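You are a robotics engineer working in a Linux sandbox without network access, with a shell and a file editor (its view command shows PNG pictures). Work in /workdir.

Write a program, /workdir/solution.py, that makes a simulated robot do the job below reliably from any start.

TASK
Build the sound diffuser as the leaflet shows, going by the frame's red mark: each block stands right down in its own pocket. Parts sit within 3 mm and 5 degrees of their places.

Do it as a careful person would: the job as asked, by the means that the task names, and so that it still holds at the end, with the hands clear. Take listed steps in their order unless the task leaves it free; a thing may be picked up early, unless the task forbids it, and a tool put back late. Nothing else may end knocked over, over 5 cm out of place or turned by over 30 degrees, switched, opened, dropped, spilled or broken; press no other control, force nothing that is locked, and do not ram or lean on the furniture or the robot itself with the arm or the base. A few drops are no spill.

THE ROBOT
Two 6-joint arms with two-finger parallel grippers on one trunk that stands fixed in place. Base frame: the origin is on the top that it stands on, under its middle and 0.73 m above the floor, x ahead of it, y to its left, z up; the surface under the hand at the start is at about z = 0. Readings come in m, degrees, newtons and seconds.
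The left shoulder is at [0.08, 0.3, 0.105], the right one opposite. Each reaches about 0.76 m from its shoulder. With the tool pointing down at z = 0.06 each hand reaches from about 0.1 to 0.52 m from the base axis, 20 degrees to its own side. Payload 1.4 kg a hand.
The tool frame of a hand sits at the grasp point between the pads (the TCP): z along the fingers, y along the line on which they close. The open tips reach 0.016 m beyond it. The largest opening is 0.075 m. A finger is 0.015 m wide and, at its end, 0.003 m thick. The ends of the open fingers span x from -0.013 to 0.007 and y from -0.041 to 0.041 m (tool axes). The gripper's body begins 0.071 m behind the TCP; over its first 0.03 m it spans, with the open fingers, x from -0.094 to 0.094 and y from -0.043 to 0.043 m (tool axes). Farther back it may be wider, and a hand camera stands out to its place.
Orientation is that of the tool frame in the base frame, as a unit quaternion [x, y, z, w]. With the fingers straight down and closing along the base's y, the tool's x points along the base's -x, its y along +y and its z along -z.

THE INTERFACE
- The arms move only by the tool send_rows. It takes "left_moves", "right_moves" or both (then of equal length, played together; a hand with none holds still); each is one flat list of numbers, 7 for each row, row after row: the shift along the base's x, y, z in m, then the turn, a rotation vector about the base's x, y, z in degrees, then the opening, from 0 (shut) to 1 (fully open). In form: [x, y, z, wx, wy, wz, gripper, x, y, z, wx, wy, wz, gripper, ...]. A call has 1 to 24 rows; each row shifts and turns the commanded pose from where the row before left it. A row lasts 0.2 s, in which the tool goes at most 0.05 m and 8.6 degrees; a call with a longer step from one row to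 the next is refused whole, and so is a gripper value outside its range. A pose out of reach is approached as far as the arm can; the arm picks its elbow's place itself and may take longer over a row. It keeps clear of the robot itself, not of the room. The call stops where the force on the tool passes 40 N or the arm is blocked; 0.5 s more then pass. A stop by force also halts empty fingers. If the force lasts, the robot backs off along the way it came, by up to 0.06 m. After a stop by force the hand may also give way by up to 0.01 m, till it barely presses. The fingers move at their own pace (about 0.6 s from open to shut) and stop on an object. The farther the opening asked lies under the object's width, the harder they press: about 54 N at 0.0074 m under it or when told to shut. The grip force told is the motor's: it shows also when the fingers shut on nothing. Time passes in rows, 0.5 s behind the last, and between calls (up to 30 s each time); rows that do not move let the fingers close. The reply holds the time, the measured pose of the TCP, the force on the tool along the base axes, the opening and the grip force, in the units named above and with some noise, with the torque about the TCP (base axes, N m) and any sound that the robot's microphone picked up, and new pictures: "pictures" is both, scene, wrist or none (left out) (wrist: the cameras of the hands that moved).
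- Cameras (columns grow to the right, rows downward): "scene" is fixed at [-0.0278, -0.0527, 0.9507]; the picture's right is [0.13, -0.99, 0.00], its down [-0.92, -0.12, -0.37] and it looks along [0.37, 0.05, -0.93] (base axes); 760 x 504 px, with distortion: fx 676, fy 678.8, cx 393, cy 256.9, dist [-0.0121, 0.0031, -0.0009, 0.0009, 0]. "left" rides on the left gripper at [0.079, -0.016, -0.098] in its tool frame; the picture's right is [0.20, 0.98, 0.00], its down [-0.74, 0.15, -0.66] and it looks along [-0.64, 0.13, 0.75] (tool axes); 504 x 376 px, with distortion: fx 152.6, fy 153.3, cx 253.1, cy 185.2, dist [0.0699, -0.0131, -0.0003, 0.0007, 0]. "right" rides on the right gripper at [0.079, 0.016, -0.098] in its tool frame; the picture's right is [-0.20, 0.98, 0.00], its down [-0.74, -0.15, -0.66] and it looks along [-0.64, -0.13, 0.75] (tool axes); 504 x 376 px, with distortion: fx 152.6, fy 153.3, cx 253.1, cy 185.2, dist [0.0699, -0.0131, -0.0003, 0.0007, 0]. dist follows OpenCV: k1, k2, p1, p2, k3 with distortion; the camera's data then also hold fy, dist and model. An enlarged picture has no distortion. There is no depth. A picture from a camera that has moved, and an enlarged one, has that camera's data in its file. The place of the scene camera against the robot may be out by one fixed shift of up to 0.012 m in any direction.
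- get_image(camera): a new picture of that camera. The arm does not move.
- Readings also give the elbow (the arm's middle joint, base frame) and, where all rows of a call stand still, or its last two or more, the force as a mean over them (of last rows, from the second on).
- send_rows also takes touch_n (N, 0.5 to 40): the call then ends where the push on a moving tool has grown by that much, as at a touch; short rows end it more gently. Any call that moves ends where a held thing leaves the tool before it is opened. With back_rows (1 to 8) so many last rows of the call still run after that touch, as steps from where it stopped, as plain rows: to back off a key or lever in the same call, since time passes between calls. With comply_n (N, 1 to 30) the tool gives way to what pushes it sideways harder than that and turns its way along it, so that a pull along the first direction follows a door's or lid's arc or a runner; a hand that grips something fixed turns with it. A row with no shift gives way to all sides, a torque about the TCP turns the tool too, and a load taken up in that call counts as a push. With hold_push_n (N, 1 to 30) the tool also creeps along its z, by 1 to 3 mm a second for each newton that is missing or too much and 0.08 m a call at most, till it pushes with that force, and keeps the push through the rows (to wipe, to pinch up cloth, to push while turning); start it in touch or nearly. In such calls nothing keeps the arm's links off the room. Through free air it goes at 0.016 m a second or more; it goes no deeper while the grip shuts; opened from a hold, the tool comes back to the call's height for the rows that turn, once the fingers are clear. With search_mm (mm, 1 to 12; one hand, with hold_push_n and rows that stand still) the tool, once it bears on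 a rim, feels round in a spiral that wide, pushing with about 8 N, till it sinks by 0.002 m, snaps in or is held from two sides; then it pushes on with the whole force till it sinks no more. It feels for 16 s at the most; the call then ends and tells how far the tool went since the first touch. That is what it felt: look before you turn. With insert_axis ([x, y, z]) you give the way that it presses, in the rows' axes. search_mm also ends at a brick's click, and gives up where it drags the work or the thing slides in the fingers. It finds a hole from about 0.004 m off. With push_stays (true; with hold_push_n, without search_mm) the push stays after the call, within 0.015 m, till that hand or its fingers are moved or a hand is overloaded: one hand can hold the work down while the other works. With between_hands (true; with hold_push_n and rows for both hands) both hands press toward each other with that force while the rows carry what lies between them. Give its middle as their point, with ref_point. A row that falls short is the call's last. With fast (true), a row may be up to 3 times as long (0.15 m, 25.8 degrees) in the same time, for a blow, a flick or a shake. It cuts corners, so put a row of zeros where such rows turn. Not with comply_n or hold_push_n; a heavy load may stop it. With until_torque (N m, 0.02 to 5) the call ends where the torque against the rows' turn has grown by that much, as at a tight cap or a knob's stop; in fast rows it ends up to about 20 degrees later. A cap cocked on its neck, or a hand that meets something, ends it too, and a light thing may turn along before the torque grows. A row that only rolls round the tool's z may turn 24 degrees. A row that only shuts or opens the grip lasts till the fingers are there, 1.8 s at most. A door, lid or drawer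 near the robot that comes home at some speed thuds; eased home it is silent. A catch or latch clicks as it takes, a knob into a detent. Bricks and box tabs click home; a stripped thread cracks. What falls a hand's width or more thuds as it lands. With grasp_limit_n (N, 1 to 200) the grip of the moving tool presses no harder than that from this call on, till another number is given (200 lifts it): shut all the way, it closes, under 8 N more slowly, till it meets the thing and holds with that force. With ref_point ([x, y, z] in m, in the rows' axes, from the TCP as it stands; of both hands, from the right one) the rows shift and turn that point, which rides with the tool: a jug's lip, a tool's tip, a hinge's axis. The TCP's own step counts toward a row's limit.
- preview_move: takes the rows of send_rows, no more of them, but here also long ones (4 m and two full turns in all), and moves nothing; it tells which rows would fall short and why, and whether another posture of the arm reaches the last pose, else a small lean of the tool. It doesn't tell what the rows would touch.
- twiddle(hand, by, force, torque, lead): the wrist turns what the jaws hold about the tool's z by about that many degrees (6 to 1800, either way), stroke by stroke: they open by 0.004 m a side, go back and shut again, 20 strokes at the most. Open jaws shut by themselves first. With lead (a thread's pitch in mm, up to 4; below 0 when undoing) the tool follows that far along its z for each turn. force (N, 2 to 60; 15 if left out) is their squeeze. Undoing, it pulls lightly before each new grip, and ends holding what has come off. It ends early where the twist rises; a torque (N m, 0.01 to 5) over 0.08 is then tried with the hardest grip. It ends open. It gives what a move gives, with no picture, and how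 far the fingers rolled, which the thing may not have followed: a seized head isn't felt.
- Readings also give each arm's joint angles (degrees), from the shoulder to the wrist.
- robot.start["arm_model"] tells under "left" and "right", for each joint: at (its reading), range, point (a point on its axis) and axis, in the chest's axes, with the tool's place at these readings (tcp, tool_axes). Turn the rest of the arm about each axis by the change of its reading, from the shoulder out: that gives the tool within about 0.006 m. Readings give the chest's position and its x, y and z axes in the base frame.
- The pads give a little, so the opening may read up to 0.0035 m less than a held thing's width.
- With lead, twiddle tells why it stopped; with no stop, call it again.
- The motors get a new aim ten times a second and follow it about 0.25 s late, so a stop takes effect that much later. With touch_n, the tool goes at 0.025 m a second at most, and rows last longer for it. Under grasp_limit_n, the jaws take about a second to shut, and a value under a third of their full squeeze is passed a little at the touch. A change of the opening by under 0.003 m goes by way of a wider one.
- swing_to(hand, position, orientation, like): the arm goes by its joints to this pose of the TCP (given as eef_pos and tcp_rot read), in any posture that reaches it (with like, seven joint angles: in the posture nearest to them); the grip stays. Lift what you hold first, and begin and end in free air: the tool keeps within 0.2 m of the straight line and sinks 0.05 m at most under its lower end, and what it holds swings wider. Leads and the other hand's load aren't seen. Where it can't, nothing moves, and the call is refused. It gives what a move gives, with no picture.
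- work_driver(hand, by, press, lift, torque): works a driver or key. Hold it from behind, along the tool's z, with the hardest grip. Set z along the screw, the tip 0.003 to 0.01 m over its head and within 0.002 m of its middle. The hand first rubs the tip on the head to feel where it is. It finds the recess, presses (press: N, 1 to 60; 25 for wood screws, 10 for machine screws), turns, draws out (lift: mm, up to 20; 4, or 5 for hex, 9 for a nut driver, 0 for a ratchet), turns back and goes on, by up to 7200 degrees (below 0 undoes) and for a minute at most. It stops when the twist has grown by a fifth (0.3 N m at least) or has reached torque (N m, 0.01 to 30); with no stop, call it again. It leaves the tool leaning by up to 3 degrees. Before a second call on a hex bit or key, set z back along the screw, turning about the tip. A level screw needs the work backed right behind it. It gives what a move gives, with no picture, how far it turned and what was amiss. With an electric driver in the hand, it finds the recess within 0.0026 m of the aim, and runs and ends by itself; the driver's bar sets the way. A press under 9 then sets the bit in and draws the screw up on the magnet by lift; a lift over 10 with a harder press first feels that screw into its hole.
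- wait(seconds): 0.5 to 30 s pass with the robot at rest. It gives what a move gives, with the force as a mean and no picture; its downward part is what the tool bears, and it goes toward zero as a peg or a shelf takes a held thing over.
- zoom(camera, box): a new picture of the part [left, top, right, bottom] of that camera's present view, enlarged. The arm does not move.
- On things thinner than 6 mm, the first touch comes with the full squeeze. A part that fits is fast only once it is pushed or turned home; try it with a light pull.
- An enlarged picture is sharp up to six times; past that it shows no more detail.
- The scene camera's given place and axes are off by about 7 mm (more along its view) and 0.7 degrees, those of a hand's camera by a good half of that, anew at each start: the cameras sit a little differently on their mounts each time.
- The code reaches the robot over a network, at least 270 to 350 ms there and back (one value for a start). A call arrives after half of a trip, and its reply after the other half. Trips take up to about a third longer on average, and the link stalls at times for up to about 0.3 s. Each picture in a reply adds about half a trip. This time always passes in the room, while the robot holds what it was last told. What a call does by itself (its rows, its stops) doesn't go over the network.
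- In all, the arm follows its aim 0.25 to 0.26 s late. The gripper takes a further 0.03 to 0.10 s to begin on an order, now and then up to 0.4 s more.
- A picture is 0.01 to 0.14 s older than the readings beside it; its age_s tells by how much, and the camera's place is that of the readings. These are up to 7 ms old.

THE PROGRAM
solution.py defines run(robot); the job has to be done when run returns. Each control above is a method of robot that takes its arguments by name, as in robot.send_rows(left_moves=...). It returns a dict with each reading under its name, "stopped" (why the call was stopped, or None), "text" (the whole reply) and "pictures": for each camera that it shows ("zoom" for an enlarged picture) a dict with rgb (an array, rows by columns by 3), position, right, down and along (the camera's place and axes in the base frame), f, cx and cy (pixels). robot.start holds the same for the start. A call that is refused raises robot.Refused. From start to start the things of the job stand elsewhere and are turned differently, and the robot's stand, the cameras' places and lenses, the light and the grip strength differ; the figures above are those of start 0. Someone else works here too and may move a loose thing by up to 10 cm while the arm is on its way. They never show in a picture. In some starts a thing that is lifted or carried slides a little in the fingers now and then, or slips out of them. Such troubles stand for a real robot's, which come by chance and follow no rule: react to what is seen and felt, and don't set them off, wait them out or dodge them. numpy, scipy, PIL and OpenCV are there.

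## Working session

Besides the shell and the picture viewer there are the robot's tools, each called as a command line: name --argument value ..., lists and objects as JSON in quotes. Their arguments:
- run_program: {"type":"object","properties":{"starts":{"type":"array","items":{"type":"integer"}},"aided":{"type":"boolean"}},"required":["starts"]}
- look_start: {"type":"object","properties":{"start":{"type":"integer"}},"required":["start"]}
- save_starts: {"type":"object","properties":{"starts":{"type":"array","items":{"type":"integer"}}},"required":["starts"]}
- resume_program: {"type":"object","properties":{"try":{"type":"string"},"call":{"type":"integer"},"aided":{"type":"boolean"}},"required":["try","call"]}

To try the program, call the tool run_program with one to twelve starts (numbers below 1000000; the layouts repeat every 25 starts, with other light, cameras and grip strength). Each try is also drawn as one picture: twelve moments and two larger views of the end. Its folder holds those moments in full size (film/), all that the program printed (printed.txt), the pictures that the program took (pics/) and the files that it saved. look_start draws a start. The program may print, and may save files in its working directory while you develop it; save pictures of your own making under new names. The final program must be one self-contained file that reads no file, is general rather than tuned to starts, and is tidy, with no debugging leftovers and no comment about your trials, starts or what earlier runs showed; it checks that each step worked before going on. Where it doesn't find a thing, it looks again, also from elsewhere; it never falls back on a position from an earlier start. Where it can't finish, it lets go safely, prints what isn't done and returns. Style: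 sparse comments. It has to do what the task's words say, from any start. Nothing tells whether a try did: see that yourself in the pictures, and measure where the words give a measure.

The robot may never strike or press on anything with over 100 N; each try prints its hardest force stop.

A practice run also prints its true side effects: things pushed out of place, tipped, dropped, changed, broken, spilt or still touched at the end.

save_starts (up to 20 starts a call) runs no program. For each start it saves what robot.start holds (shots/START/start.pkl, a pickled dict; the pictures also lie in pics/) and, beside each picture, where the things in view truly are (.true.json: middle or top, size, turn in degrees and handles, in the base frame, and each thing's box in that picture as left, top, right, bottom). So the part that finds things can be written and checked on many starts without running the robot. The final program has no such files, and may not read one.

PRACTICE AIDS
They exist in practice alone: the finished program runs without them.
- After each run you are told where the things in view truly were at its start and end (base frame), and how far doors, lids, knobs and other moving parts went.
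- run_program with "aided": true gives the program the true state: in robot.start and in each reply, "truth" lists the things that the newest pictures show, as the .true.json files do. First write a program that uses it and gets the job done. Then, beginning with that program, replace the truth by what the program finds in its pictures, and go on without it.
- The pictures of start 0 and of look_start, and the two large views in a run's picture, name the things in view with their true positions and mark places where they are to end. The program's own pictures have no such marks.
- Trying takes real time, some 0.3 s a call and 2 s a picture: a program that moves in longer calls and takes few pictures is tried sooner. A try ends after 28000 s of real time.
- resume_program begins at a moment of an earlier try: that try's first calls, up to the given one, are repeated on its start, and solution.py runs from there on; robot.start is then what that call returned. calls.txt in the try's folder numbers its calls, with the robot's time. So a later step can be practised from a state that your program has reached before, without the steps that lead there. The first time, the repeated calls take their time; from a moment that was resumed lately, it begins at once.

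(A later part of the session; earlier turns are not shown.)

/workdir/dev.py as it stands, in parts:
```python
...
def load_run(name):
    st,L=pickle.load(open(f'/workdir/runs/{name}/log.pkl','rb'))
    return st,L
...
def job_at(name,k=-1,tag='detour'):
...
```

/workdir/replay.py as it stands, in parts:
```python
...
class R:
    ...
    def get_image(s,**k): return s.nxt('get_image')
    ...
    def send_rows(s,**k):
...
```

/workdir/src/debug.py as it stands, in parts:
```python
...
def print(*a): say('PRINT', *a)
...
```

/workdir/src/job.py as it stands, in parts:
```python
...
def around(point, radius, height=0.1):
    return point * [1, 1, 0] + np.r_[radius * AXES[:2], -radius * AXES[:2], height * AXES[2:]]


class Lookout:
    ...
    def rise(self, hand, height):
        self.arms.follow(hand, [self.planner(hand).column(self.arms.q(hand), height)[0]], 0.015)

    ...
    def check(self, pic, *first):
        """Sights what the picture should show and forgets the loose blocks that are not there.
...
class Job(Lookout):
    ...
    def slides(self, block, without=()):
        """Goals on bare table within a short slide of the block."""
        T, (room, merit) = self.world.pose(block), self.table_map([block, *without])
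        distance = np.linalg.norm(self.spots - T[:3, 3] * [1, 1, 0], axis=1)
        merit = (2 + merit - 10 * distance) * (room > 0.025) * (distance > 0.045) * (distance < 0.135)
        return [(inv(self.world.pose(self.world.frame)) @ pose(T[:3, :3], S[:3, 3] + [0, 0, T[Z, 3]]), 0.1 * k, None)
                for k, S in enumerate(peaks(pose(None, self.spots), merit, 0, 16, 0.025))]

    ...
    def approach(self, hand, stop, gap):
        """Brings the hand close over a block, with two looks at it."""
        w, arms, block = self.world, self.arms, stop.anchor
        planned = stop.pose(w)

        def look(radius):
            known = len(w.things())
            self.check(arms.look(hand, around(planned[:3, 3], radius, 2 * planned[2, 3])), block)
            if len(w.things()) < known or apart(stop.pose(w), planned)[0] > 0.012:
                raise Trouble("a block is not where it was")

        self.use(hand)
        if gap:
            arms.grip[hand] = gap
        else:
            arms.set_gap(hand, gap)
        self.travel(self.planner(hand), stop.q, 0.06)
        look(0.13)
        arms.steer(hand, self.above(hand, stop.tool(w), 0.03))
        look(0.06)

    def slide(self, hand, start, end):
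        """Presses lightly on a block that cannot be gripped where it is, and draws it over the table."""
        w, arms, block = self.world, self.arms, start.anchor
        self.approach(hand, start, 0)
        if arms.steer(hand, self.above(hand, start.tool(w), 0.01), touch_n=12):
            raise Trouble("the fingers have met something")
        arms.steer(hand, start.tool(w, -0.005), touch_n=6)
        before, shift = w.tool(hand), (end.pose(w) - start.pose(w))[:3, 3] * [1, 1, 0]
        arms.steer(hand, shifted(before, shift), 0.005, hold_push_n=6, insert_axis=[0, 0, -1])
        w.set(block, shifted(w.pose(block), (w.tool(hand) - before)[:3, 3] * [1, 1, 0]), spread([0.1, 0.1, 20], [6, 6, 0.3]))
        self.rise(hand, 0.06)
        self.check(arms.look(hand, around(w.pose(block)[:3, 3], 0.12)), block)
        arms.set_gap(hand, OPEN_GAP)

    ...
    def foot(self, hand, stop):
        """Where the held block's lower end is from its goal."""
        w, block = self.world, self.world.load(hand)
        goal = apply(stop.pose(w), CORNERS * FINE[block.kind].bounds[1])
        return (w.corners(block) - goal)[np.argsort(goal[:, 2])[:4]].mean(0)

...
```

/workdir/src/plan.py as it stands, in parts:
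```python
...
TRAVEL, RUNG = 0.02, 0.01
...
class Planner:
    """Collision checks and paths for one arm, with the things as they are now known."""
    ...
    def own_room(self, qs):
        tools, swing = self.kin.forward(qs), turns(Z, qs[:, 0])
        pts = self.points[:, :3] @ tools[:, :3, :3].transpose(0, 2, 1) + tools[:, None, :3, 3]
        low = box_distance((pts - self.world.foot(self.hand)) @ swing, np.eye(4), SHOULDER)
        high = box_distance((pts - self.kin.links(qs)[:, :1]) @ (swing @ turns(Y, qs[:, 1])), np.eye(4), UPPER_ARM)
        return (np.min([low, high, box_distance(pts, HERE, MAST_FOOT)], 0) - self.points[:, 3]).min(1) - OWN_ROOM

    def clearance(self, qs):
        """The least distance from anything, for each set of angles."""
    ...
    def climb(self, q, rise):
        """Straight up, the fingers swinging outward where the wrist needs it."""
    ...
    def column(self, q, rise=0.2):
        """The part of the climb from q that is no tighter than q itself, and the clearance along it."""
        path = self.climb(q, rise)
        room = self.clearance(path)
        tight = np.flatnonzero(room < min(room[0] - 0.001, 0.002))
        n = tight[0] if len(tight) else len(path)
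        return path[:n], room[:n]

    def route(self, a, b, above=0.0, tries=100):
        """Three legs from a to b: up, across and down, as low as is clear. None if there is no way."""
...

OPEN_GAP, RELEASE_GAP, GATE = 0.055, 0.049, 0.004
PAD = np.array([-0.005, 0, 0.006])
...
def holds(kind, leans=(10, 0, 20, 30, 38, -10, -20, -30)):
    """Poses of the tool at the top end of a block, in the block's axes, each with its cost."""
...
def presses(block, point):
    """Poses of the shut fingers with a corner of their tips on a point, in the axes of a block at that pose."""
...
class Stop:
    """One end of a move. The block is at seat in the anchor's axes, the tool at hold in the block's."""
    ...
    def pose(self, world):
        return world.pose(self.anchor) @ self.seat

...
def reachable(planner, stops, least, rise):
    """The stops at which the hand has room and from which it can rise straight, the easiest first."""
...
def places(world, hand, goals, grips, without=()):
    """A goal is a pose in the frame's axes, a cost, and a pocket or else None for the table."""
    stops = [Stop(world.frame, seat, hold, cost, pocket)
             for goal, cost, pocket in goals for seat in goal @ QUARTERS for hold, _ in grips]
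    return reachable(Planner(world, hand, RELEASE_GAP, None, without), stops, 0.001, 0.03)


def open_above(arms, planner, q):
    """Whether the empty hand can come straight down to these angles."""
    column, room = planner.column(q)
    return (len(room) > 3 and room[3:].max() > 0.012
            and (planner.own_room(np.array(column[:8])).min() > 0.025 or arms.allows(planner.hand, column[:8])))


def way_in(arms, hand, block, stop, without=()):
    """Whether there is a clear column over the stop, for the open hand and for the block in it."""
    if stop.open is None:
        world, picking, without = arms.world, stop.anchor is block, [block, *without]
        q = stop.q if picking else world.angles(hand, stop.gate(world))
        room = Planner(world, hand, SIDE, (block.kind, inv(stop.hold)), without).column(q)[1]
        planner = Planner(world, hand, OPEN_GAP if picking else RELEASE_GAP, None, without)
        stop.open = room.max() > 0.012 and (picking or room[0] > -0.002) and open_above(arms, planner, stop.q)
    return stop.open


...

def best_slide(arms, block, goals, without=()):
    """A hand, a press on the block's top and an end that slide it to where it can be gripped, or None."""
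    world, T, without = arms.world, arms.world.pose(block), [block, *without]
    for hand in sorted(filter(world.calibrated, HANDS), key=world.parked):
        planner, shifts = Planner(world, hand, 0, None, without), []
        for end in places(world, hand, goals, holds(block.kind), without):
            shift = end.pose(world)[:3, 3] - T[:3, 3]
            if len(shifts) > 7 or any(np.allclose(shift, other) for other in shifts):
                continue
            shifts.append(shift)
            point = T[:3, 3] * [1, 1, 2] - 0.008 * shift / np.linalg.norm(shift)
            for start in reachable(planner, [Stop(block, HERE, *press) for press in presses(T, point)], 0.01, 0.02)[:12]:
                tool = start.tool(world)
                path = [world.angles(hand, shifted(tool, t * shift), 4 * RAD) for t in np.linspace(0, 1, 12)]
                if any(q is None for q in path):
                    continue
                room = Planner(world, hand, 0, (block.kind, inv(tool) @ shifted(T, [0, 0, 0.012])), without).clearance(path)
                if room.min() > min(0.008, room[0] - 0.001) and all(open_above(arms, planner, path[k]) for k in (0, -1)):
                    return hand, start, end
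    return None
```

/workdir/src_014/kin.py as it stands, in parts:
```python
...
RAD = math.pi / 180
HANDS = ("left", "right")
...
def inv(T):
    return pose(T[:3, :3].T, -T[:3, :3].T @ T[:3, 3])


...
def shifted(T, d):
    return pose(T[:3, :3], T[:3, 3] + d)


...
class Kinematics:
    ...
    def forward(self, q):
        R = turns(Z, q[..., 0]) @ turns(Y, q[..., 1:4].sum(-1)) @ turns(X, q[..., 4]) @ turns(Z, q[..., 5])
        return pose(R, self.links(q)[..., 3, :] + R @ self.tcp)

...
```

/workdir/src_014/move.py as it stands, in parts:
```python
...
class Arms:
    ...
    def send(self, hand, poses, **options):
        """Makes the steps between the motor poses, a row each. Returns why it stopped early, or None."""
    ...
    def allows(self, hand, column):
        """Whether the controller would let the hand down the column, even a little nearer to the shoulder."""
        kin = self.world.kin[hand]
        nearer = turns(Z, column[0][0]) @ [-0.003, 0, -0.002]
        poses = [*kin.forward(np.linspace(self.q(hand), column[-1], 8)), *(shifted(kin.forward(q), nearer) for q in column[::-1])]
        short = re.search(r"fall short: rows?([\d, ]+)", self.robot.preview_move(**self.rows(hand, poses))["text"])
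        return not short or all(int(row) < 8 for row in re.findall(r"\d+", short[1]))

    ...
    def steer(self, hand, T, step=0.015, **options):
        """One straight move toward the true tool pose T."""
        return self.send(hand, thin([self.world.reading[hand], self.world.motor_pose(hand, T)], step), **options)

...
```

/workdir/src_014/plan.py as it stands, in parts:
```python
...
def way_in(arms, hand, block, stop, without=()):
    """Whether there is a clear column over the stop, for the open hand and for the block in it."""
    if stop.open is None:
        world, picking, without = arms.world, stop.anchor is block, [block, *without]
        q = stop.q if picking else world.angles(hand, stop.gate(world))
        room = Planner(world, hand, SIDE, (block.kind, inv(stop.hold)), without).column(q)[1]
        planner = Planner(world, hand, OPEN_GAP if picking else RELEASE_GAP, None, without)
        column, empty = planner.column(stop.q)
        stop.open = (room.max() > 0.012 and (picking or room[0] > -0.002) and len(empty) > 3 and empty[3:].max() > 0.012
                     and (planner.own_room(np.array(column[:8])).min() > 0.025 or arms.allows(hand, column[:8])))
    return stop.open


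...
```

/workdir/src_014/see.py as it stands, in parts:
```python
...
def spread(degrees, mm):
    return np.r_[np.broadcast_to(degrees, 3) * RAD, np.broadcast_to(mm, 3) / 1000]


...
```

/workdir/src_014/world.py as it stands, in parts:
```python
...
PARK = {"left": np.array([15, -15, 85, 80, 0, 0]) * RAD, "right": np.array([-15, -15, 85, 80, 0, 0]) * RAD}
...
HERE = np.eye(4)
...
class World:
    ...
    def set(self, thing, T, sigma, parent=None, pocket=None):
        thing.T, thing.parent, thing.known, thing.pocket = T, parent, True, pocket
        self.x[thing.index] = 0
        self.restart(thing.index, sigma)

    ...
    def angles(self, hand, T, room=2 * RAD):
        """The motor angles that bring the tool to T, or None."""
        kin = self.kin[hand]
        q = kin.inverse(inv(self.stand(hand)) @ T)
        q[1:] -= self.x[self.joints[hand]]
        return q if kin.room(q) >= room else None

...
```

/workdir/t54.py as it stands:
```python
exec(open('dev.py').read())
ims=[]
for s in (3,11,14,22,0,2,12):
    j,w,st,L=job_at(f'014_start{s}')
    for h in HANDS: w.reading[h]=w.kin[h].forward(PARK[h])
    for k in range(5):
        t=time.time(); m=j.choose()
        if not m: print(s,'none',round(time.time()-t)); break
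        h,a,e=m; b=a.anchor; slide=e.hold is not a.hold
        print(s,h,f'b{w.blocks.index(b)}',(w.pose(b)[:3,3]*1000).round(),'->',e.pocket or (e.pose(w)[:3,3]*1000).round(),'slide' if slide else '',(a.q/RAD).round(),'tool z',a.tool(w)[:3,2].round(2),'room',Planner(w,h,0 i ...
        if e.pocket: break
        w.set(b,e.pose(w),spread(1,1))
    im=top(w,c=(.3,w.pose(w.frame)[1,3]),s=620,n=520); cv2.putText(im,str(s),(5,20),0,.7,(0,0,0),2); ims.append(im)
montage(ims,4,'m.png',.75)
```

```bash
cd /workdir && for s in 11 0; do grep -A40 '^SLIDE' runs/015_start$s/log.txt | grep -v '^  File\|^    ' | cut -c1-250 | head -16; done; grep -B3 -A3 'no clear way' runs/015_start0/log.txt | cut -c1-200 | head -30; python3 - <<'E'
exec(open('dev.py').read())
for s in (11,0):
    st,L=load_run(f'015_start{s}')
    for l in L:
        if l[0]=='call' and 'hold_push_n' in l[3]: print(l[1], l[4]['text'][:600], '\n')
E
```

```text
SLIDE to [450.0, 164.0, 15.0]
  #110 t230 l 3   tcp [134.0, -10.0, 146.0] miss [0.2, -0.9, 0.7] F [-0.1, 1.1, 0.3] gap 0.0 
  #112 t237 l 27   tcp [567.0, 189.0, 107.0] miss [-1.6, -1.3, 1.8] F [-0.5, -0.3, -0.5] gap 0.0 
  #113 look l f 203 drift [-1.5, -0.0, -0.3]
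  #114 t239 l 4   tcp [573.0, 192.0, 77.0] miss [2.4, 0.1, 1.7] F [-3.2, 1.1, -0.6] gap 0.0 
  #115 look l f 498 drift [-1.2, -0.1, -0.2]
  #116 t241 l 3 {'touch_n': 12}  tcp [572.0, 193.0, 57.0] miss [1.5, 0.1, 1.6] F [-0.7, 1.3, 0.4] gap 0.0 
  #117 t243 l 3 {'touch_n': 6}  tcp [574.0, 192.0, 47.0] miss [3.9, -0.4, 5.8] F [-1.2, 0.0, 0.8] gap 0.0 
  #119 t250 l 26 {'hold_push_n': 6, 'insert_axis': [0, 0, -1]}  tcp [478.0, 163.0, 15.0] miss [22.2, 0.7, -31.8] F [2.7, 3.2, 7.4] gap 0.0 
  #120 t252 l 8   tcp [450.0, 166.0, 45.0] miss [-27.5, 3.0, -30.3] F [0.0, 0.1, -0.1] gap 0.0 
  #121 look l f 203 drift [-1.1, -0.4, -0.2]
FORGET b0 [472.0, 165.0, 15.0]
  #122 t254 l 3   tcp [450.0, 164.0, 44.0] miss [1.0, -1.1, -0.3] F [0.1, 0.1, -0.5] gap 0.0553 
SLID False [472.0, 165.0, 15.0]
Traceback (most recent call last):
<run_path>._Late
SLIDE to [190.0, 249.0, 28.0]
  #173 t318 r 3   tcp [254.0, 11.0, 119.0] miss [-0.5, -0.5, 1.5] F [-0.8, 0.5, -0.4] gap 0.0 
!! Trouble in travel no clear way
PRINT medium block: no clear way
  #174 t320 r 3   tcp [254.0, 11.0, 119.0] miss [0.0, 0.0, 0.2] F [-0.5, -0.7, -1.0] gap 0.0551 
  #175 t323 r 8   tcp [255.0, 12.0, 178.0] miss [0.9, 0.2, -1.4] F [2.5, 2.6, 1.7] gap 0.0551 
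DETOUR [('b5', [165.0, 287.0, 28.0])]
   detour b5
PICK right b5 [165.0, 287.0, 28.0] lean 51 q [79.0, 38.0, 79.0, 15.0, 3.0, 24.0] cost 0.9 cpu 34
SLIDE to [210.0, 269.0, 28.0]
  #176 t325 r 3   tcp [256.0, 11.0, 178.0] miss [1.1, -0.4, 0.0] F [-1.3, -2.4, -2.4] gap 0.0 
!! Trouble in travel no clear way
PRINT medium block: no clear way
  #177 t328 r 3   tcp [255.0, 12.0, 179.0] miss [-0.8, 0.3, 1.7] F [-0.4, -0.5, -1.2] gap 0.0551 
  #178 t329 r 3   tcp [254.0, 11.0, 185.0] miss [-0.7, -0.1, -4.1] F [0.3, -0.7, -0.1] gap 0.0551 
DETOUR [('b5', [165.0, 287.0, 28.0])]
PICK right b5 [165.0, 287.0, 28.0] lean 37 q [70.0, 53.0, 50.0, 39.0, -37.0, -14.0] cost 0.9 cpu 33
SLIDE to [190.0, 249.0, 28.0]
  #173 t318 r 3   tcp [254.0, 11.0, 119.0] miss [-0.5, -0.5, 1.5] F [-0.8, 0.5, -0.4] gap 0.0 
!! Trouble in travel no clear way
PRINT medium block: no clear way
  #174 t320 r 3   tcp [254.0, 11.0, 119.0] miss [0.0, 0.0, 0.2] F [-0.5, -0.7, -1.0] gap 0.0551 
  #175 t323 r 8   tcp [255.0, 12.0, 178.0] miss [0.9, 0.2, -1.4] F [2.5, 2.6, 1.7] gap 0.0551 
DETOUR [('b5', [165.0, 287.0, 28.0])]
--
PICK right b5 [165.0, 287.0, 28.0] lean 51 q [79.0, 38.0, 79.0, 15.0, 3.0, 24.0] cost 0.9 cpu 34
SLIDE to [210.0, 269.0, 28.0]
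  #176 t325 r 3   tcp [256.0, 11.0, 178.0] miss [1.1, -0.4, 0.0] F [-1.3, -2.4, -2.4] gap 0.0 
!! Trouble in travel no clear way
PRINT medium block: no clear way
  #177 t328 r 3   tcp [255.0, 12.0, 179.0] miss [-0.8, 0.3, 1.7] F [-0.4, -0.5, -1.2] gap 0.0551 
  #178 t329 r 3   tcp [254.0, 11.0, 185.0] miss [-0.7, -0.1, -4.1] F [0.3, -0.7, -0.1] gap 0.0551 
DETOUR [('b5', [165.0, 287.0, 28.0])]
--
PICK right b5 [165.0, 287.0, 28.0] lean 49 q [76.0, 39.0, 77.0, 16.0, -11.0, 13.0] cost 0.9 cpu 35
SLIDE to [210.0, 269.0, 28.0]
  #179 t331 r 3   tcp [255.0, 11.0, 188.0] miss [0.3, -0.5, 2.8] F [0.0, -0.5, 0.4] gap 0.0 
!! Trouble in travel no clear way
PRINT medium block: no clear way
  #180 t334 r 3   tcp [254.0, 11.0, 189.0] miss [-0.2, -0.4, 0.5] F [-0.3, 0.0, -0.7] gap 0.0554 
  #180 t334 r 1   tcp [254.0, 11.0, 189.0] miss [0.0, 0.0, 0.0] F [-0.3, 0.0, -0.7] gap 0.0554 
DETOUR [('b5', [165.0, 287.0, 28.0])]
118 time: 248.4
left_eef_pos: [0.4847, 0.1566, 0.0162]
left_tcp_rot: [-0.277, 0.85, 0.078, 0.441]
left_ft_force: [5.0, 0.8, 5.3]
left_ft_torque: [-0.31, 0.47, -0.08]
left_finger_gap: 0.0
left_gripper_force: 36.3
left_joint angles: [29.9, 22.9, 0.0, 113.8, 7.8, 132.7, 51.7]
left_elbow: [0.1669, 0.2389, 0.3479]
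right_eef_pos: [0.2968, -0.3645, 0.2711]
right_tcp_rot: [0.123, 0.958, -0.036, 0.255]
right_ft_force: [0.4, 0.5, -0.4]
right_ft_torque: [0.0, 0.02, 0.04]
right_finger_gap: 0.0488
right_gripper_force: 0.1
right_joint angles: [-15.0, -14.4, 0.0, 84.3, 80.2, 90.1, -0.5]
right_elbow: [0.0159, -0. 

119 time: 249.5
left_eef_pos: [0.4815, 0.1552, 0.0159]
left_tcp_rot: [-0.277, 0.85, 0.075, 0.441]
left_ft_force: [2.7, 3.2, 7.4]
left_ft_torque: [-0.61, 0.85, -0.26]
left_finger_gap: 0.0
left_gripper_force: 36.0
left_joint angles: [30.3, 22.5, 0.0, 114.5, 7.7, 132.8, 52.1]
left_elbow: [0.1651, 0.2391, 0.3492]
right_eef_pos: [0.2968, -0.3645, 0.2711]
right_tcp_rot: [0.123, 0.958, -0.036, 0.255]
right_ft_force: [0.2, -0.5, 0.8]
right_ft_torque: [-0.02, 0.01, 0.01]
right_finger_gap: 0.0488
right_gripper_force: 0.0
right_joint angles: [-15.1, -14.4, 0.0, 84.3, 80.2, 90.1, -0.5]
right_elbow: [0.0159, - 

188 time: 347.1
left_eef_pos: [0.2969, 0.3621, 0.2725]
left_tcp_rot: [-0.125, 0.958, 0.034, 0.256]
left_ft_force: [0.6, 0.3, 0.3]
left_ft_torque: [0.01, 0.04, -0.03]
left_finger_gap: 0.049
left_gripper_force: 0.1
left_joint angles: [-14.6, -14.5, 0.0, 84.0, 80.4, 90.3, 0.3]
left_elbow: [0.0149, 0.2879, 0.361]
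right_eef_pos: [0.1882, 0.2435, 0.0409]
right_tcp_rot: [-0.236, 0.855, 0.38, 0.263]
right_ft_force: [-0.6, -0.7, 0.2]
right_ft_torque: [0.09, 0.01, -0.03]
right_finger_gap: 0.0
right_gripper_force: 41.6
right_joint angles: [74.6, 31.7, 0.0, 101.3, -7.9, 93.2, 42.1]
right_elbow: [0.1021, -0.14 
```

```bash
cd /workdir && tail -32 runs/015_start0/log.txt | grep -v '^  File\|^    [a-z_~^]' | cut -c1-250 | head -24; python3 - <<'E'
exec(open('dev.py').read())
for s in (11,0):
    st,L=load_run(f'015_start{s}')
    for l in L:
        if l[0]=='call' and 'hold_push_n' in l[3]: print(l[1], l[4]['text'].split('chest axes')[1][50:600], '\n')
E
```

```text
      see b5 True 0.79/0.89 [-0.3, 3.4, 2.9] [0.3, 0.0, 0.1]
      see frame None [0.0, -0.0, -0.0] [0.0, 0.0, 0.0]
  #186 t343 r 3 {'touch_n': 12}  tcp [160.0, 282.0, 78.0] miss [-0.6, -0.2, -0.6] F [-0.9, -2.0, -0.2] gap 0.0 
  #187 t344 r 2 {'touch_n': 6}  tcp [161.0, 285.0, 70.0] miss [0.4, 2.9, 6.0] F [-0.3, -0.3, 1.5] gap 0.0 
  #188 t347 r 11 {'hold_push_n': 6, 'insert_axis': [0, 0, -1]}  tcp [186.0, 249.0, 42.0] miss [-0.5, 2.2, -28.4] F [-0.6, -0.7, 0.2] gap 0.0 
  #189 t349 r 8   tcp [185.0, 244.0, 86.0] miss [-1.1, -4.8, -15.0] F [0.7, 0.5, 0.0] gap 0.0 
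  #190 look r f 305 drift [0.7, 0.6, -0.1]
      see b5 True 0.09/0.13 0.77/0.93 [-24.9, 39.8, 2.2] [0.2, -0.1, 0.7]
      see frame None [0.0, -0.0, -0.0] [-0.0, 0.0, -0.0]
  #191 t352 r 3   tcp [185.0, 245.0, 88.0] miss [-0.6, -0.0, 1.9] F [0.2, 1.0, -0.2] gap 0.0547 
SLID True [164.0, 287.0, 28.0]
Traceback (most recent call last):
<run_path>._Late

118 0.0, 1.0]] 

119 0.0, 1.0]] 

188 0]] 
```

View /workdir/runs/015_start0/film.png

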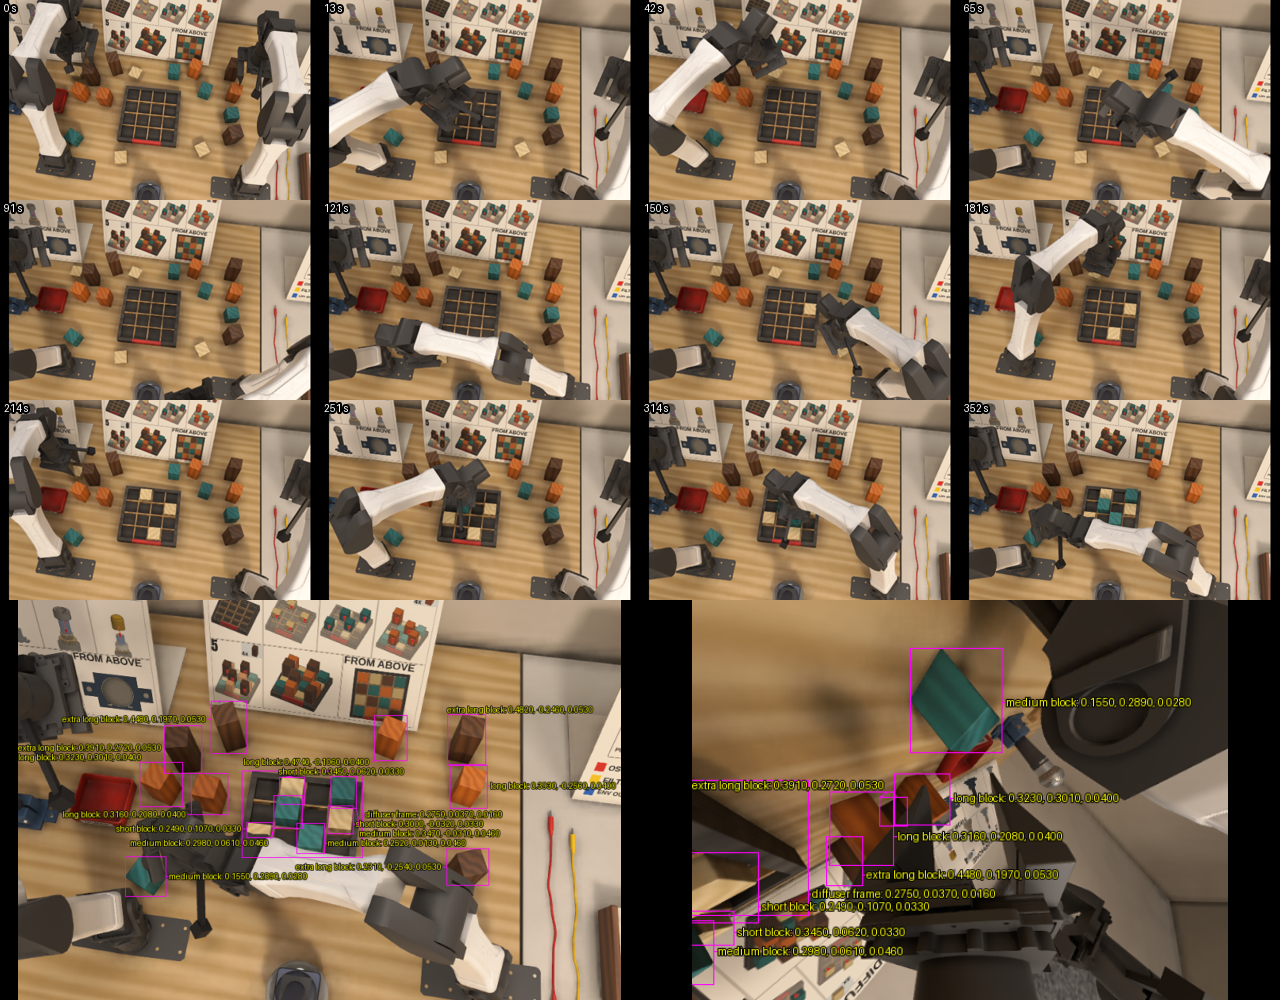

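```bash
cd /workdir && cat > solution.py <<'E'
import numpy as np
def run(robot):
    h='right' if robot.start['right_eef_pos'][2]<robot.start['left_eef_pos'][2] else 'left'
    d=np.array([.03,-.04]) if h=='right' else np.array([-.06,-.014])
    def show(tag,r): print(tag,r['time'],np.round(np.array(r[h+'_eef_pos'])*1000,1),r[h+'_ft_force'],r['stopped'])
    def go(tag,v,n,**k): show(tag,robot.send_rows(**{h+'_moves':[*(float(x)/n for x in v),0,0,0,0]*n},**k))
    show('0',robot.start)
    for k in range(3): go('press',[0,0,0],5,hold_push_n=4,insert_axis=[0,0,-1])
    for k in range(2): go('drag',[*d/2,0],8,hold_push_n=4,insert_axis=[0,0,-1])
    for k in range(4): go('up',[0,0,.015],2)
E
sed -n '186,189p' runs/015_start0/calls.txt | cut -c1-150
```

```text
186 343.0 s send_rows
187 344.3 s send_rows
188 347.1 s send_rows
189 349.3 s send_rows
```

resume_program --try "015_start11" --call 117

```text
start 11: the program ran to its end; ended at 259 s after 9 calls; force stops 0; side effects: none; picture: runs/016_start11/film.png
truly, at the start (base frame, m): diffuser frame middle [0.327, -0.086, 0.016], turned -88.0 degrees; short block middle [0.147, -0.078, 0.015], turned -116.0 degrees; short block middle [0.104, 0.025, 0.015], turned -122.0 degrees; short block middle [0.572, 0.188, 0.015], turned -68.0 degrees; short block middle [0.368, 0.144, 0.015], turned -65.0 degrees; medium block middle [0.406, -0.258, 0.028], turned -89.0 degrees; medium block middle [0.306, -0.24, 0.028], turned -98.0 degrees; medium block middle [0.154, 0.144, 0.028], turned -76.0 degrees; medium block middle [0.341, -0.314, 0.028], turned -80.0 degrees; long block middle [0.476, -0.246, 0.04], turned -110.0 degrees; long block middle [0.294, 0.063, 0.04], turned -79.0 degrees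; long block middle [0.294, 0.19, 0.04], turned -90.0 degrees; long block middle [0.294, -0.386, 0.04], turned 155.0 degrees; extra long block middle [0.454, -0.334, 0.053], turned -78.0 degrees; extra long block middle [0.188, -0.345, 0.053], turned -88.0 degrees; extra long block middle [0.462, 0.066, 0.053], turned 26.0 degrees
truly, at the end (base frame, m): diffuser frame middle [0.327, -0.086, 0.016], turned -88.0 degrees; short block middle [0.301, -0.017, 0.033], turned -88.0 degrees; short block middle [0.258, -0.112, 0.033], turned -88.0 degrees; short block middle [0.396, -0.059, 0.033], turned -88.0 degrees; medium block middle [0.406, -0.258, 0.028], turned -89.0 degrees; medium block middle [0.306, -0.24, 0.028], turned -98.0 degrees; medium block middle [0.154, 0.144, 0.028], turned -76.0 degrees; medium block middle [0.341, -0.314, 0.028], turned -80.0 degrees; long block middle [0.476, -0.246, 0.04], turned -110.0 degrees; long block middle [0.294, 0.063, 0.04], turned -79.0 degrees; long block middle [0.294, 0.19, 0.04], turned -90.0 degrees; long block middle [0.294, -0.386, 0.04], turned 155.0 degrees; extra long block middle [0.454, -0.334, 0.053], turned -78.0 degrees; extra long block middle [0.188, -0.345, 0.053], turned -88.0 degrees; extra long block middle [0.133, -0.018, 0.053], turned -30.0 degrees; extra long block middle [0.403, 0.215, 0.053], turned -90.0 degrees
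0 242.7 [578.6 185.5  47.7] [0.0, 0.4, 0.8] None
press 244.6 [583.3 184.6  47.3] [0.9, -0.2, 2.4] None
press 246.5 [585.1 184.6  44.5] [-0.1, 0.5, 2.0] None
press 248.4 [586.8 184.6  43.3] [3.2, -2.1, 3.3] None
drag 251.0 [567.5 179.   42.5] [4.5, -0.6, 3.6] None
drag 253.5 [541.5 171.4  41.9] [2.8, 0.1, 4.5] None
up 254.8 [531.9 172.8  42.8] [1.6, 0.8, 2.5] None
up 256.0 [521.3 174.1  43.6] [0.6, -0.4, 0.4] None
up 257.3 [514.2 175.5  48.7] [-0.4, 1.5, -0.5] None
up 258.6 [514.2 175.3  64.8] [-0.6, 0.6, -0.3] None
```

```bash
cd /workdir && cat >> solution.py <<'E'
    go('up',[-.03,0,.05],4)
    r=robot.get_image(camera=h)
    print([(t['name'],t['centre'],t.get('yaw')) for t in r['truth'] if np.linalg.norm(np.array(t['centre'])[:2]-robot.start[h+'_eef_pos'][:2])<.09])
E
```

```text
(no output)
```

resume_program --try "015_start11" --call 117 --aided true

```text
start 11: the program ran to its end; ended at 261 s after 11 calls; force stops 0; side effects: none; picture: runs/017_start11/film.png
truly, at the start (base frame, m): diffuser frame middle [0.327, -0.086, 0.016], turned -88.0 degrees; short block middle [0.147, -0.078, 0.015], turned -116.0 degrees; short block middle [0.104, 0.025, 0.015], turned -122.0 degrees; short block middle [0.572, 0.188, 0.015], turned -68.0 degrees; short block middle [0.368, 0.144, 0.015], turned -65.0 degrees; medium block middle [0.406, -0.258, 0.028], turned -89.0 degrees; medium block middle [0.306, -0.24, 0.028], turned -98.0 degrees; medium block middle [0.154, 0.144, 0.028], turned -76.0 degrees; medium block middle [0.341, -0.314, 0.028], turned -80.0 degrees; long block middle [0.476, -0.246, 0.04], turned -110.0 degrees; long block middle [0.294, 0.063, 0.04], turned -79.0 degrees; long block middle [0.294, 0.19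, 0.04], turned -90.0 degrees; long block middle [0.294, -0.386, 0.04], turned 155.0 degrees; extra long block middle [0.454, -0.334, 0.053], turned -78.0 degrees; extra long block middle [0.188, -0.345, 0.053], turned -88.0 degrees; extra long block middle [0.462, 0.066, 0.053], turned 26.0 degrees
truly, at the end (base frame, m): diffuser frame middle [0.327, -0.086, 0.016], turned -88.0 degrees; short block middle [0.301, -0.017, 0.033], turned -88.0 degrees; short block middle [0.258, -0.112, 0.033], turned -88.0 degrees; short block middle [0.498, 0.177, 0.015], turned -67.0 degrees; short block middle [0.396, -0.059, 0.033], turned -88.0 degrees; medium block middle [0.406, -0.258, 0.028], turned -89.0 degrees; medium block middle [0.306, -0.24, 0.028], turned -98.0 degrees; medium block middle [0.154, 0.144, 0.028], turned -76.0 degrees; medium block middle [0.341, -0.314, 0.028], turned -80.0 degrees; long block middle [0.476, -0.246, 0.04], turned -110.0 degrees; long block middle [0.294, 0.063, 0.04], turned -79.0 degrees; long block middle [0.294, 0.19, 0.04], turned -90.0 degrees; long block middle [0.294, -0.386, 0.04], turned 155.0 degrees; extra long block middle [0.454, -0.334, 0.053], turned -78.0 degrees; extra long block middle [0.188, -0.345, 0.053], turned -88.0 degrees; extra long block middle [0.133, -0.018, 0.053], turned -30.0 degrees
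0 242.7 [578.6 185.5  47.7] [0.0, 0.4, 0.8] None
press 244.6 [583.3 184.6  47.3] [0.9, -0.2, 2.4] None
press 246.5 [585.  184.9  43.7] [-0.4, 0.6, 2.6] None
press 248.4 [586.2 185.6  42.3] [1.4, -1.3, 3.7] None
drag 250.9 [567.7 179.1  41.9] [2.4, 0.4, 3.7] None
drag 253.4 [542.3 171.3  41.3] [2.4, 0.4, 5.2] None
up 254.7 [531.6 172.6  42.2] [2.7, 0.1, 2.7] None
up 255.9 [521.7 174.3  43. ] [0.3, -0.2, 0.4] None
up 257.2 [514.8 176.1  48.8] [-0.5, 1.5, -0.4] None
up 258.5 [513.8 175.   63.8] [-0.6, 0.5, -0.2] None
up 260.2 [483.8 173.8 113.4] [0.8, 0.6, -0.8] None
[('short block', [0.498, 0.177, 0.015], -67.0)]
```

resume_program --try "015_start0" --call 187 --aided true

```text
start 0: the program ran to its end; ended at 357 s after 11 calls; force stops 0; side effects: none; picture: runs/018_start0/film.png
truly, at the start (base frame, m): diffuser frame middle [0.275, 0.037, 0.016], turned -89.0 degrees; short block middle [0.177, -0.158, 0.015], turned -58.0 degrees; short block middle [0.113, 0.113, 0.015], turned -77.0 degrees; short block middle [0.413, 0.343, 0.015], turned -94.0 degrees; short block middle [0.436, 0.119, 0.015], turned -107.0 degrees; medium block middle [0.458, -0.029, 0.028], turned -91.0 degrees; medium block middle [0.394, -0.152, 0.028], turned -103.0 degrees; medium block middle [0.157, 0.288, 0.028], turned -114.0 degrees; medium block middle [0.312, -0.253, 0.028], turned -77.0 degrees; long block middle [0.474, -0.106, 0.04], turned 72.0 degrees; long block middle [0.316, 0.208, 0.04], turned -95.0 degrees; long block middle [0.323, 0.301, 0.04], turned -107.0 degrees; long block middle [0.393, -0.256, 0.04], turned -102.0 degrees; extra long block middle [0.482, -0.246, 0.053], turned -96.0 degrees; extra long block middle [0.231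, -0.254, 0.053], turned -70.0 degrees; extra long block middle [0.448, 0.197, 0.053], turned 27.0 degrees
truly, at the end (base frame, m): diffuser frame middle [0.275, 0.037, 0.016], turned -89.0 degrees; short block middle [0.205, 0.012, 0.033], turned 2.0 degrees; short block middle [0.3, -0.032, 0.033], turned -89.0 degrees; short block middle [0.249, 0.107, 0.033], turned -179.0 degrees; short block middle [0.345, 0.062, 0.033], turned -89.0 degrees; medium block middle [0.298, 0.061, 0.046], turned -89.0 degrees; medium block middle [0.347, -0.031, 0.046], turned -88.0 degrees; medium block middle [0.157, 0.288, 0.028], turned -114.0 degrees; medium block middle [0.252, 0.013, 0.046], turned -89.0 degrees; long block middle [0.474, -0.106, 0.04], turned 72.0 degrees; long block middle [0.316, 0.208, 0.04], turned -95.0 degrees; long block middle [0.323, 0.301, 0.04], turned -107.0 degrees; long block middle [0.393, -0.256, 0.04], turned -102.0 degrees; extra long block middle [0.482, -0.246, 0.053], turned -96.0 degrees; extra long block middle [0.231, -0.254, 0.053], turned -70.0 degrees; extra long block middle [0.448, 0.197, 0.053], turned 27.0 degrees
0 344.3 [164.5 279.5  70.2] [-0.3, -0.1, 0.7] None
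press 346.1 [165.4 283.6  69.4] [-1.0, 0.5, 2.1] None
press 347.2 [165.4 283.6  69.4] [-0.5, -0.3, 2.0] None
press 348.2 [165.1 283.8  69.4] [0.3, -0.8, 1.9] None
drag 349.2 [164.7 284.2  68.9] [-1.1, -2.2, 2.0] None
drag 350.2 [165.2 283.9  69.2] [-0.2, -1.2, 1.5] None
up 351.4 [166.2 280.4  70.7] [-0.4, 1.4, -1.0] None
up 352.6 [163.7 274.7  74.6] [-0.2, 0.1, -0.7] None
up 353.8 [164.1 275.4  92.3] [0.9, 1.9, -0.2] None
up 355.1 [164.5 276.7 105.7] [-0.5, -1.6, -0.7] None
up 356.7 [134.3 277.1 156.3] [0.7, 1.1, -2.0] None
[('medium block', [0.157, 0.288, 0.028], -114.0)]
```

```bash
cd /workdir && cat > t55.py <<'E'
exec(open('dev.py').read())
st,L=load_run('015_start0'); n=[l for l in L if l[0]=='pick']; print(len(n))
j,w,st,L=job_at('015_start0',7,'pick')
for q in ([79,38,79,15,3,24],[70,53,50,39,-37,-14]):
    q=np.array(q)*RAD; pl=Planner(w,'right',0)
    print(pl.column(q)[1], pl.clearance(pl.climb(q,.2)), pl.column(j.arms.q('right'))[1])
    pl=Planner(w,'right',0,None,[w.blocks[5]])
    print(pl.column(q)[1])
E
python3 t55.py
```

```text
11
[-0.004  0.006  0.016  0.015  0.011  0.008  0.006  0.005  0.005  0.006 -0.001] [-0.004  0.006  0.016  0.015  0.011  0.008  0.006  0.005  0.005  0.006 -0.001 -0.008 -0.014 -0.019 -0.023 -0.029 -0.031 -0.026 -0.018 -0.016 -0.016] [0.027 0.037 0.047 0.057 0.067 0.15  0.16  0.17  0.178 0.183 0.186 0.185 0.186 0.186 0.185 0.186 0.185 0.186 0.187 0.185 0.186]
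[0.018 0.021 0.019 0.015 0.011 0.008 0.006 0.005 0.005 0.006]
[0.    0.01  0.019 0.016 0.012 0.006 0.004 0.003 0.001] [ 0.     0.01   0.019  0.016  0.012  0.006  0.004  0.003  0.001 -0.006 -0.014 -0.022 -0.028 -0.03  -0.027 -0.025 -0.024 -0.027 -0.027 -0.022 -0.021] [0.027 0.037 0.047 0.057 0.067 0.15  0.16  0.17  0.178 0.183 0.186 0.185 0.186 0.186 0.185 0.186 0.185 0.186 0.187 0.185 0.186]
[0.028 0.023 0.019 0.016 0.012 0.006 0.004 0.003]
```

```bash
cd /workdir && python3 - <<'E'
p=open('src/plan.py').read()
old=p[p.index("def best_slide("):]
new='''def best_slide(arms, block, goals, without=()):
    """A hand, a press on the block's top and an end that slide it to where it can be gripped, or None."""
    world, T, without = arms.world, arms.world.pose(block), [block, *without]
    for hand in sorted(filter(world.calibrated, HANDS), key=lambda h: np.linalg.norm(world.foot(h) - T[:3, 3])):
        planner, shifts = Planner(world, hand, 0, None, without), []
        for end in places(world, hand, goals, holds(block.kind), without):
            shift = end.pose(world)[:3, 3] - T[:3, 3]
            if len(shifts) > 7 or any(np.allclose(shift, other) for other in shifts):
                continue
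            shifts.append(shift)
            # Pressing behind the middle keeps the block from tipping.
            point = T[:3, 3] * [1, 1, 2] - 0.011 * shift / np.abs(shift @ T[:3, :3]).max()
            for start in reachable(planner, [Stop(block, HERE, *press) for press in presses(T, point)], 0.01, 0.02)[:12]:
                tool = start.tool(world)
                path, deeper = ([world.angles(hand, shifted(tool, t * shift - [0, 0, depth])) for t in np.linspace(0, 1, 12)]
                                for depth in (0, 0.08 * np.linalg.norm(point - world.foot(hand))))
                if any(q is None for q in path + deeper):
                    continue
                room = Planner(world, hand, 0, (block.kind, inv(tool) @ shifted(T, [0, 0, 0.012])), without).clearance(path)
                if (room.min() > min(0.008, room[0] - 0.001) and planner.route(arms.q(hand), start.q, APPROACH, 20)
                        and planner.column(path[-1])[1].size > 4 and arms.allows(hand, deeper[::-2] + planner.climb(start.q, 0.06))):
                    return hand, start, end
    return None
'''
p=p.replace(old,new)
old=p[p.index("def open_above("):p.index("def way_in(")]
p=p.replace(old,'')
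p=p.replace('''        stop.open = room.max() > 0.012 and (picking or room[0] > -0.002) and open_above(arms, planner, stop.q)
''','''        column, empty = planner.column(stop.q)
        stop.open = (room.max() > 0.012 and (picking or room[0] > -0.002)
                     and empty[round(APPROACH / RUNG) if picking else 3:].max(initial=0) > 0.012
                     and (planner.own_room(np.array(column[:8])).min() > 0.025 or arms.allows(hand, column[:8])))
''')
p=p.replace("OPEN_GAP, RELEASE_GAP, GATE = 0.055, 0.049, 0.004","OPEN_GAP, RELEASE_GAP, GATE, APPROACH = 0.055, 0.049, 0.004, 0.06")
open('src/plan.py','w').write(p)
j=open('src/job.py').read()
j=j.replace("stop.q, 0.06)","stop.q, APPROACH)")
old=j[j.index("        arms.steer(hand, start.tool(w, -0.005), touch_n=6)"):j.index("        self.check(arms.look(hand, around(w.pose(block)[:3, 3], 0.12)), block)")]
new='''        arms.steer(hand, start.tool(w, -0.003), touch_n=6)
        press, before = dict(hold_push_n=4, insert_axis=[0, 0, -1]), w.tool(hand)
        arms.send(hand, [w.reading[hand]] * 25, **press)
        if before[Z, 3] - w.tool(hand)[Z, 3] < 0.015:
            arms.steer(hand, shifted(w.tool(hand), (end.pose(w) - start.pose(w))[:3, 3]), 0.006, **press)
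        # The soft arm has to be raised a good way before it lets off.
        for _ in range(5):
            w.set(block, shifted(planned, (w.tool(hand) - before)[:3, 3] * [1, 1, 0]), spread([0.1, 0.1, 20], [12, 12, 0.3]))
            if w.tool(hand)[Z, 3] < before[Z, 3] + 0.03:
                self.rise(hand, 0.03)
'''
j=j.replace(old,new).replace("press, before = dict(hold_push_n=4, insert_axis=[0, 0, -1]), w.tool(hand)","press, before, planned = dict(hold_push_n=4, insert_axis=[0, 0, -1]), w.tool(hand), w.pose(block)")
open('src/job.py','w').write(j)
E
python3 t54.py | cut -c1-150; ./build.sh
```

```text
3 left b15 [450. 192.  53.] -> [170.  41.  52.]  [-14.  30.  71.  70.  -5. -30.] tool z [ 0.17  0.04 -0.98] room [0.043] 1.3 s
3 left b12 [398. 283.  52.] -> [190. 161.  52.]  [ -2.  15.  92.  63.  -3. -16.] tool z [ 0.17  0.04 -0.98] room [0.035] 1.0 s
3 left b0 [553. 278.  15.] -> [430. 241.  15.] slide [-3. 26. 99. 21. 11. 72.] tool z [ 0.54 -0.23 -0.81] room [0.015] 0.2 s
3 left b0 [430. 241.  15.] -> (2, 0)  [ -7.  35.  80.  65.   0. -12.] tool z [ 0.  0. -1.] room [0.018] 0.1 s
11 left b15 [457.  70.  53.] -> [130. -17.  52.]  [-29.  35.  64.  64.  12.  33.] tool z [ 0.15 -0.31 -0.94] room [0.053] 1.0 s
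11 left b0 [566. 194.  15.] -> [450. 163.  15.] slide [-20.  35.  85.  22. -35. -40.] tool z [ 0.65  0.38 -0.66] room [0.015] 0.3 s
11 left b0 [450. 163.  15.] -> [390. 103.  15.]  [-24.  41.  70.  68.   1.  44.] tool z [ 0.  0. -1.] room [0.018] 0.3 s
11 right b0 [390. 103.  15.] -> (1, 3)  [53. 58. 38. 71. 17. 49.] tool z [ 0.34 -0.   -0.94] room [0.016] 0.1 s
14 left b14 [438. 229.  53.] -> [150.  13.  53.]  [-10.  25.  79.  67.  -3. -26.] tool z [ 0.17  0.05 -0.98] room [0.012] 1.4 s
14 left b13 [458. 158.  53.] -> [ 90. -67.  53.]  [-19.  34.  65.  71.  -0. -12.] tool z [ 0.17 -0.02 -0.98] room [0.058] 1.0 s
14 left b1 [544. 249.  15.] -> [430. 193.  15.] slide [-14.  30.  94.  28. -12.  79.] tool z [ 0.5   0.12 -0.86] room [0.022] 0.3 s
14 left b1 [430. 193.  15.] -> (3, 2)  [-15.  36.  78.  66.   2.  -6.] tool z [ 0. -0. -1.] room [0.018] 0.1 s
22 left b14 [466. 168.  53.] -> [150.  15.  52.]  [-17.  35.  64.  73.  -2. -19.] tool z [ 0.17  0.   -0.98] room [0.056] 1.2 s
22 left b12 [377. 232.  52.] -> [170. -85.  52.]  [-12.  11.  98.  63.   4.  15.] tool z [ 0.15 -0.08 -0.98] room [0.024] 0.9 s
22 left b0 [580. 241.  15.] -> [450. 215.  15.] slide [-13.  34.  89.  19. -30. -33.] tool z [ 0.65  0.38 -0.66] room [0.011] 0.3 s
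22 left b0 [450. 215.  15.] -> (0, 1)  [-11.  29.  88.  57.  -6. -45.] tool z [ 0.14  0.1  -0.98] room [0.017] 0.1 s
0 right b5 [162. 287.  28.] -> [190. 244.  28.] slide [75. 37. 84.  5. -9. 33.] tool z [ 0.09  0.82 -0.57] room [0.026] 4.0 s
0 left b5 [190. 244.  28.] -> (3, 0)  [-21. -30. 142.  67. -11. -84.] tool z [ 0.07  0.16 -0.98] room [0.025] 0.2 s
2 left b5 [140. 280.  28.] -> [130. 200.  28.] slide [-23. -33. 140.  73. -17. -35.] tool z [ 0.05  0.28 -0.96] room [0.02] 2.3 s
2 left b5 [130. 200.  28.] -> (3, 0)  [-54. -37. 144.  64.  -9. -64.] tool z [ 0.17  0.04 -0.98] room [0.012] 0.2 s
12 left b3 [ 58. -79.  15.] -> [ 90. -44.  15.] slide [-74.  21. 105.  46.  24. -75.] tool z [-0.36 -0.24 -0.9 ] room [0.018] 3.5 s
12 right b3 [ 90. -44.  15.] -> (3, 2)  [ 76.   3. 122.  53.  -3.  65.] tool z [-0. -0. -1.] room [0.013] 0.2 s
1958 solution.py
```

```bash
cd /workdir && cat > t56.py <<'E'
exec(open('dev.py').read())
j,w,st,L=job_at('014_start0')
for h in HANDS: w.reading[h]=w.kin[h].forward(PARK[h])
block=w.blocks[5]; T=w.pose(block); hand='left'; planner=Planner(w,hand,0,None,[block]); shifts=[]
for end in places(w,hand,j.slides(block),holds(1),[block]):
    shift=end.pose(w)[:3,3]-T[:3,3]
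    if len(shifts)>3 or any(np.allclose(shift,o) for o in shifts): continue
    shifts.append(shift); point=T[:3,3]*[1,1,2]-.011*shift/np.abs(shift@T[:3,:3]).max(); print('shift',shift,end.cost)
    for start in reachable(planner,[Stop(block,HERE,*p) for p in presses(T,point)],.01,.02)[:4]:
        tool=start.tool(w); path,deeper=([w.angles(hand,shifted(tool,t*shift-[0,0,d])) for t in np.linspace(0,1,12)] for d in (0,.08*np.linalg.norm(point-w.foot(hand))))
        if any(q is None for q in path+deeper): print('  ik'); continue
        room=Planner(w,hand,0,(1,inv(tool)@shifted(T,[0,0,.012])),[block]).clearance(path)
        print('  ',(start.q/RAD).round(),room[[0,-1]],room.min().round(3),bool(planner.route(j.arms.q(hand),start.q,.06,20)),planner.column(start.q)[1].size,planner.column(path[-1])[1].size,planner.own_room(np.array(deeper)).min().round(3))
E
python3 t56.py
```

```text
shift [ 0.028 -0.043  0.   ] 0.0
   [  4. -26. 137.  76.  14.  52.] [0.012 0.012] 0.012 False 5 21 0.004
   [-13. -28. 138.  74. -17. -39.] [0.012 0.012] 0.012 False 6 21 0.014
   [ -7. -26. 137.  76. -16. -49.] [0.012 0.012] 0.012 False 5 21 0.014
   [-29. -33. 142.  76.  -6.  49.] [0.012 0.012] 0.012 False 5 21 0.002
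shift [ 0.048 -0.003  0.   ] 0.1
   [  0. -28. 138.  75.  14.  48.] [0.012 0.012] 0.012 False 5 21 0.011
   [-23. -30. 139.  74. -17. -34.] [0.012 0.012] 0.012 False 6 21 0.01
   [-17. -28. 138.  76. -16. -44.] [0.012 0.012] 0.012 False 5 21 0.01
   [-16. -20. 136.  77. -10. -29.] [0.012 0.012] 0.012 False 4 21 0.01
shift [ 0.008 -0.063  0.   ] 0.2
   [ 16. -27. 139.  74.   2. -26.] [0.012 0.012] 0.012 False 6 21 0.008
   [  9. -38. 141.  71.  -5. -33.] [0.012 0.012] 0.012 True 21 21 0.006
   [-28. -32. 141.  76.  -6.  50.] [0.012 0.012] 0.012 False 5 21 0.006
   [-16. -40. 142.  75.   5.  62.] [0.012 0.012] 0.012 False 6 21 0.004
shift [0.028 0.037 0.   ] 0.30000000000000004
   [-42. -33. 141.  76.  -6.  51.] [0.012 0.012] 0.012 False 5 21 0.004
   [-37. -30. 140.  75.  -5.  41.] [0.012 0.012] 0.012 False 5 21 0.007
   [ -9. -25. 137.  76.  14.  54.] [0.012 0.012] 0.012 False 5 21 0.019
   [-26. -27. 138.  74. -17. -37.] [0.012 0.005] 0.005 False 6 21 -0.008
```

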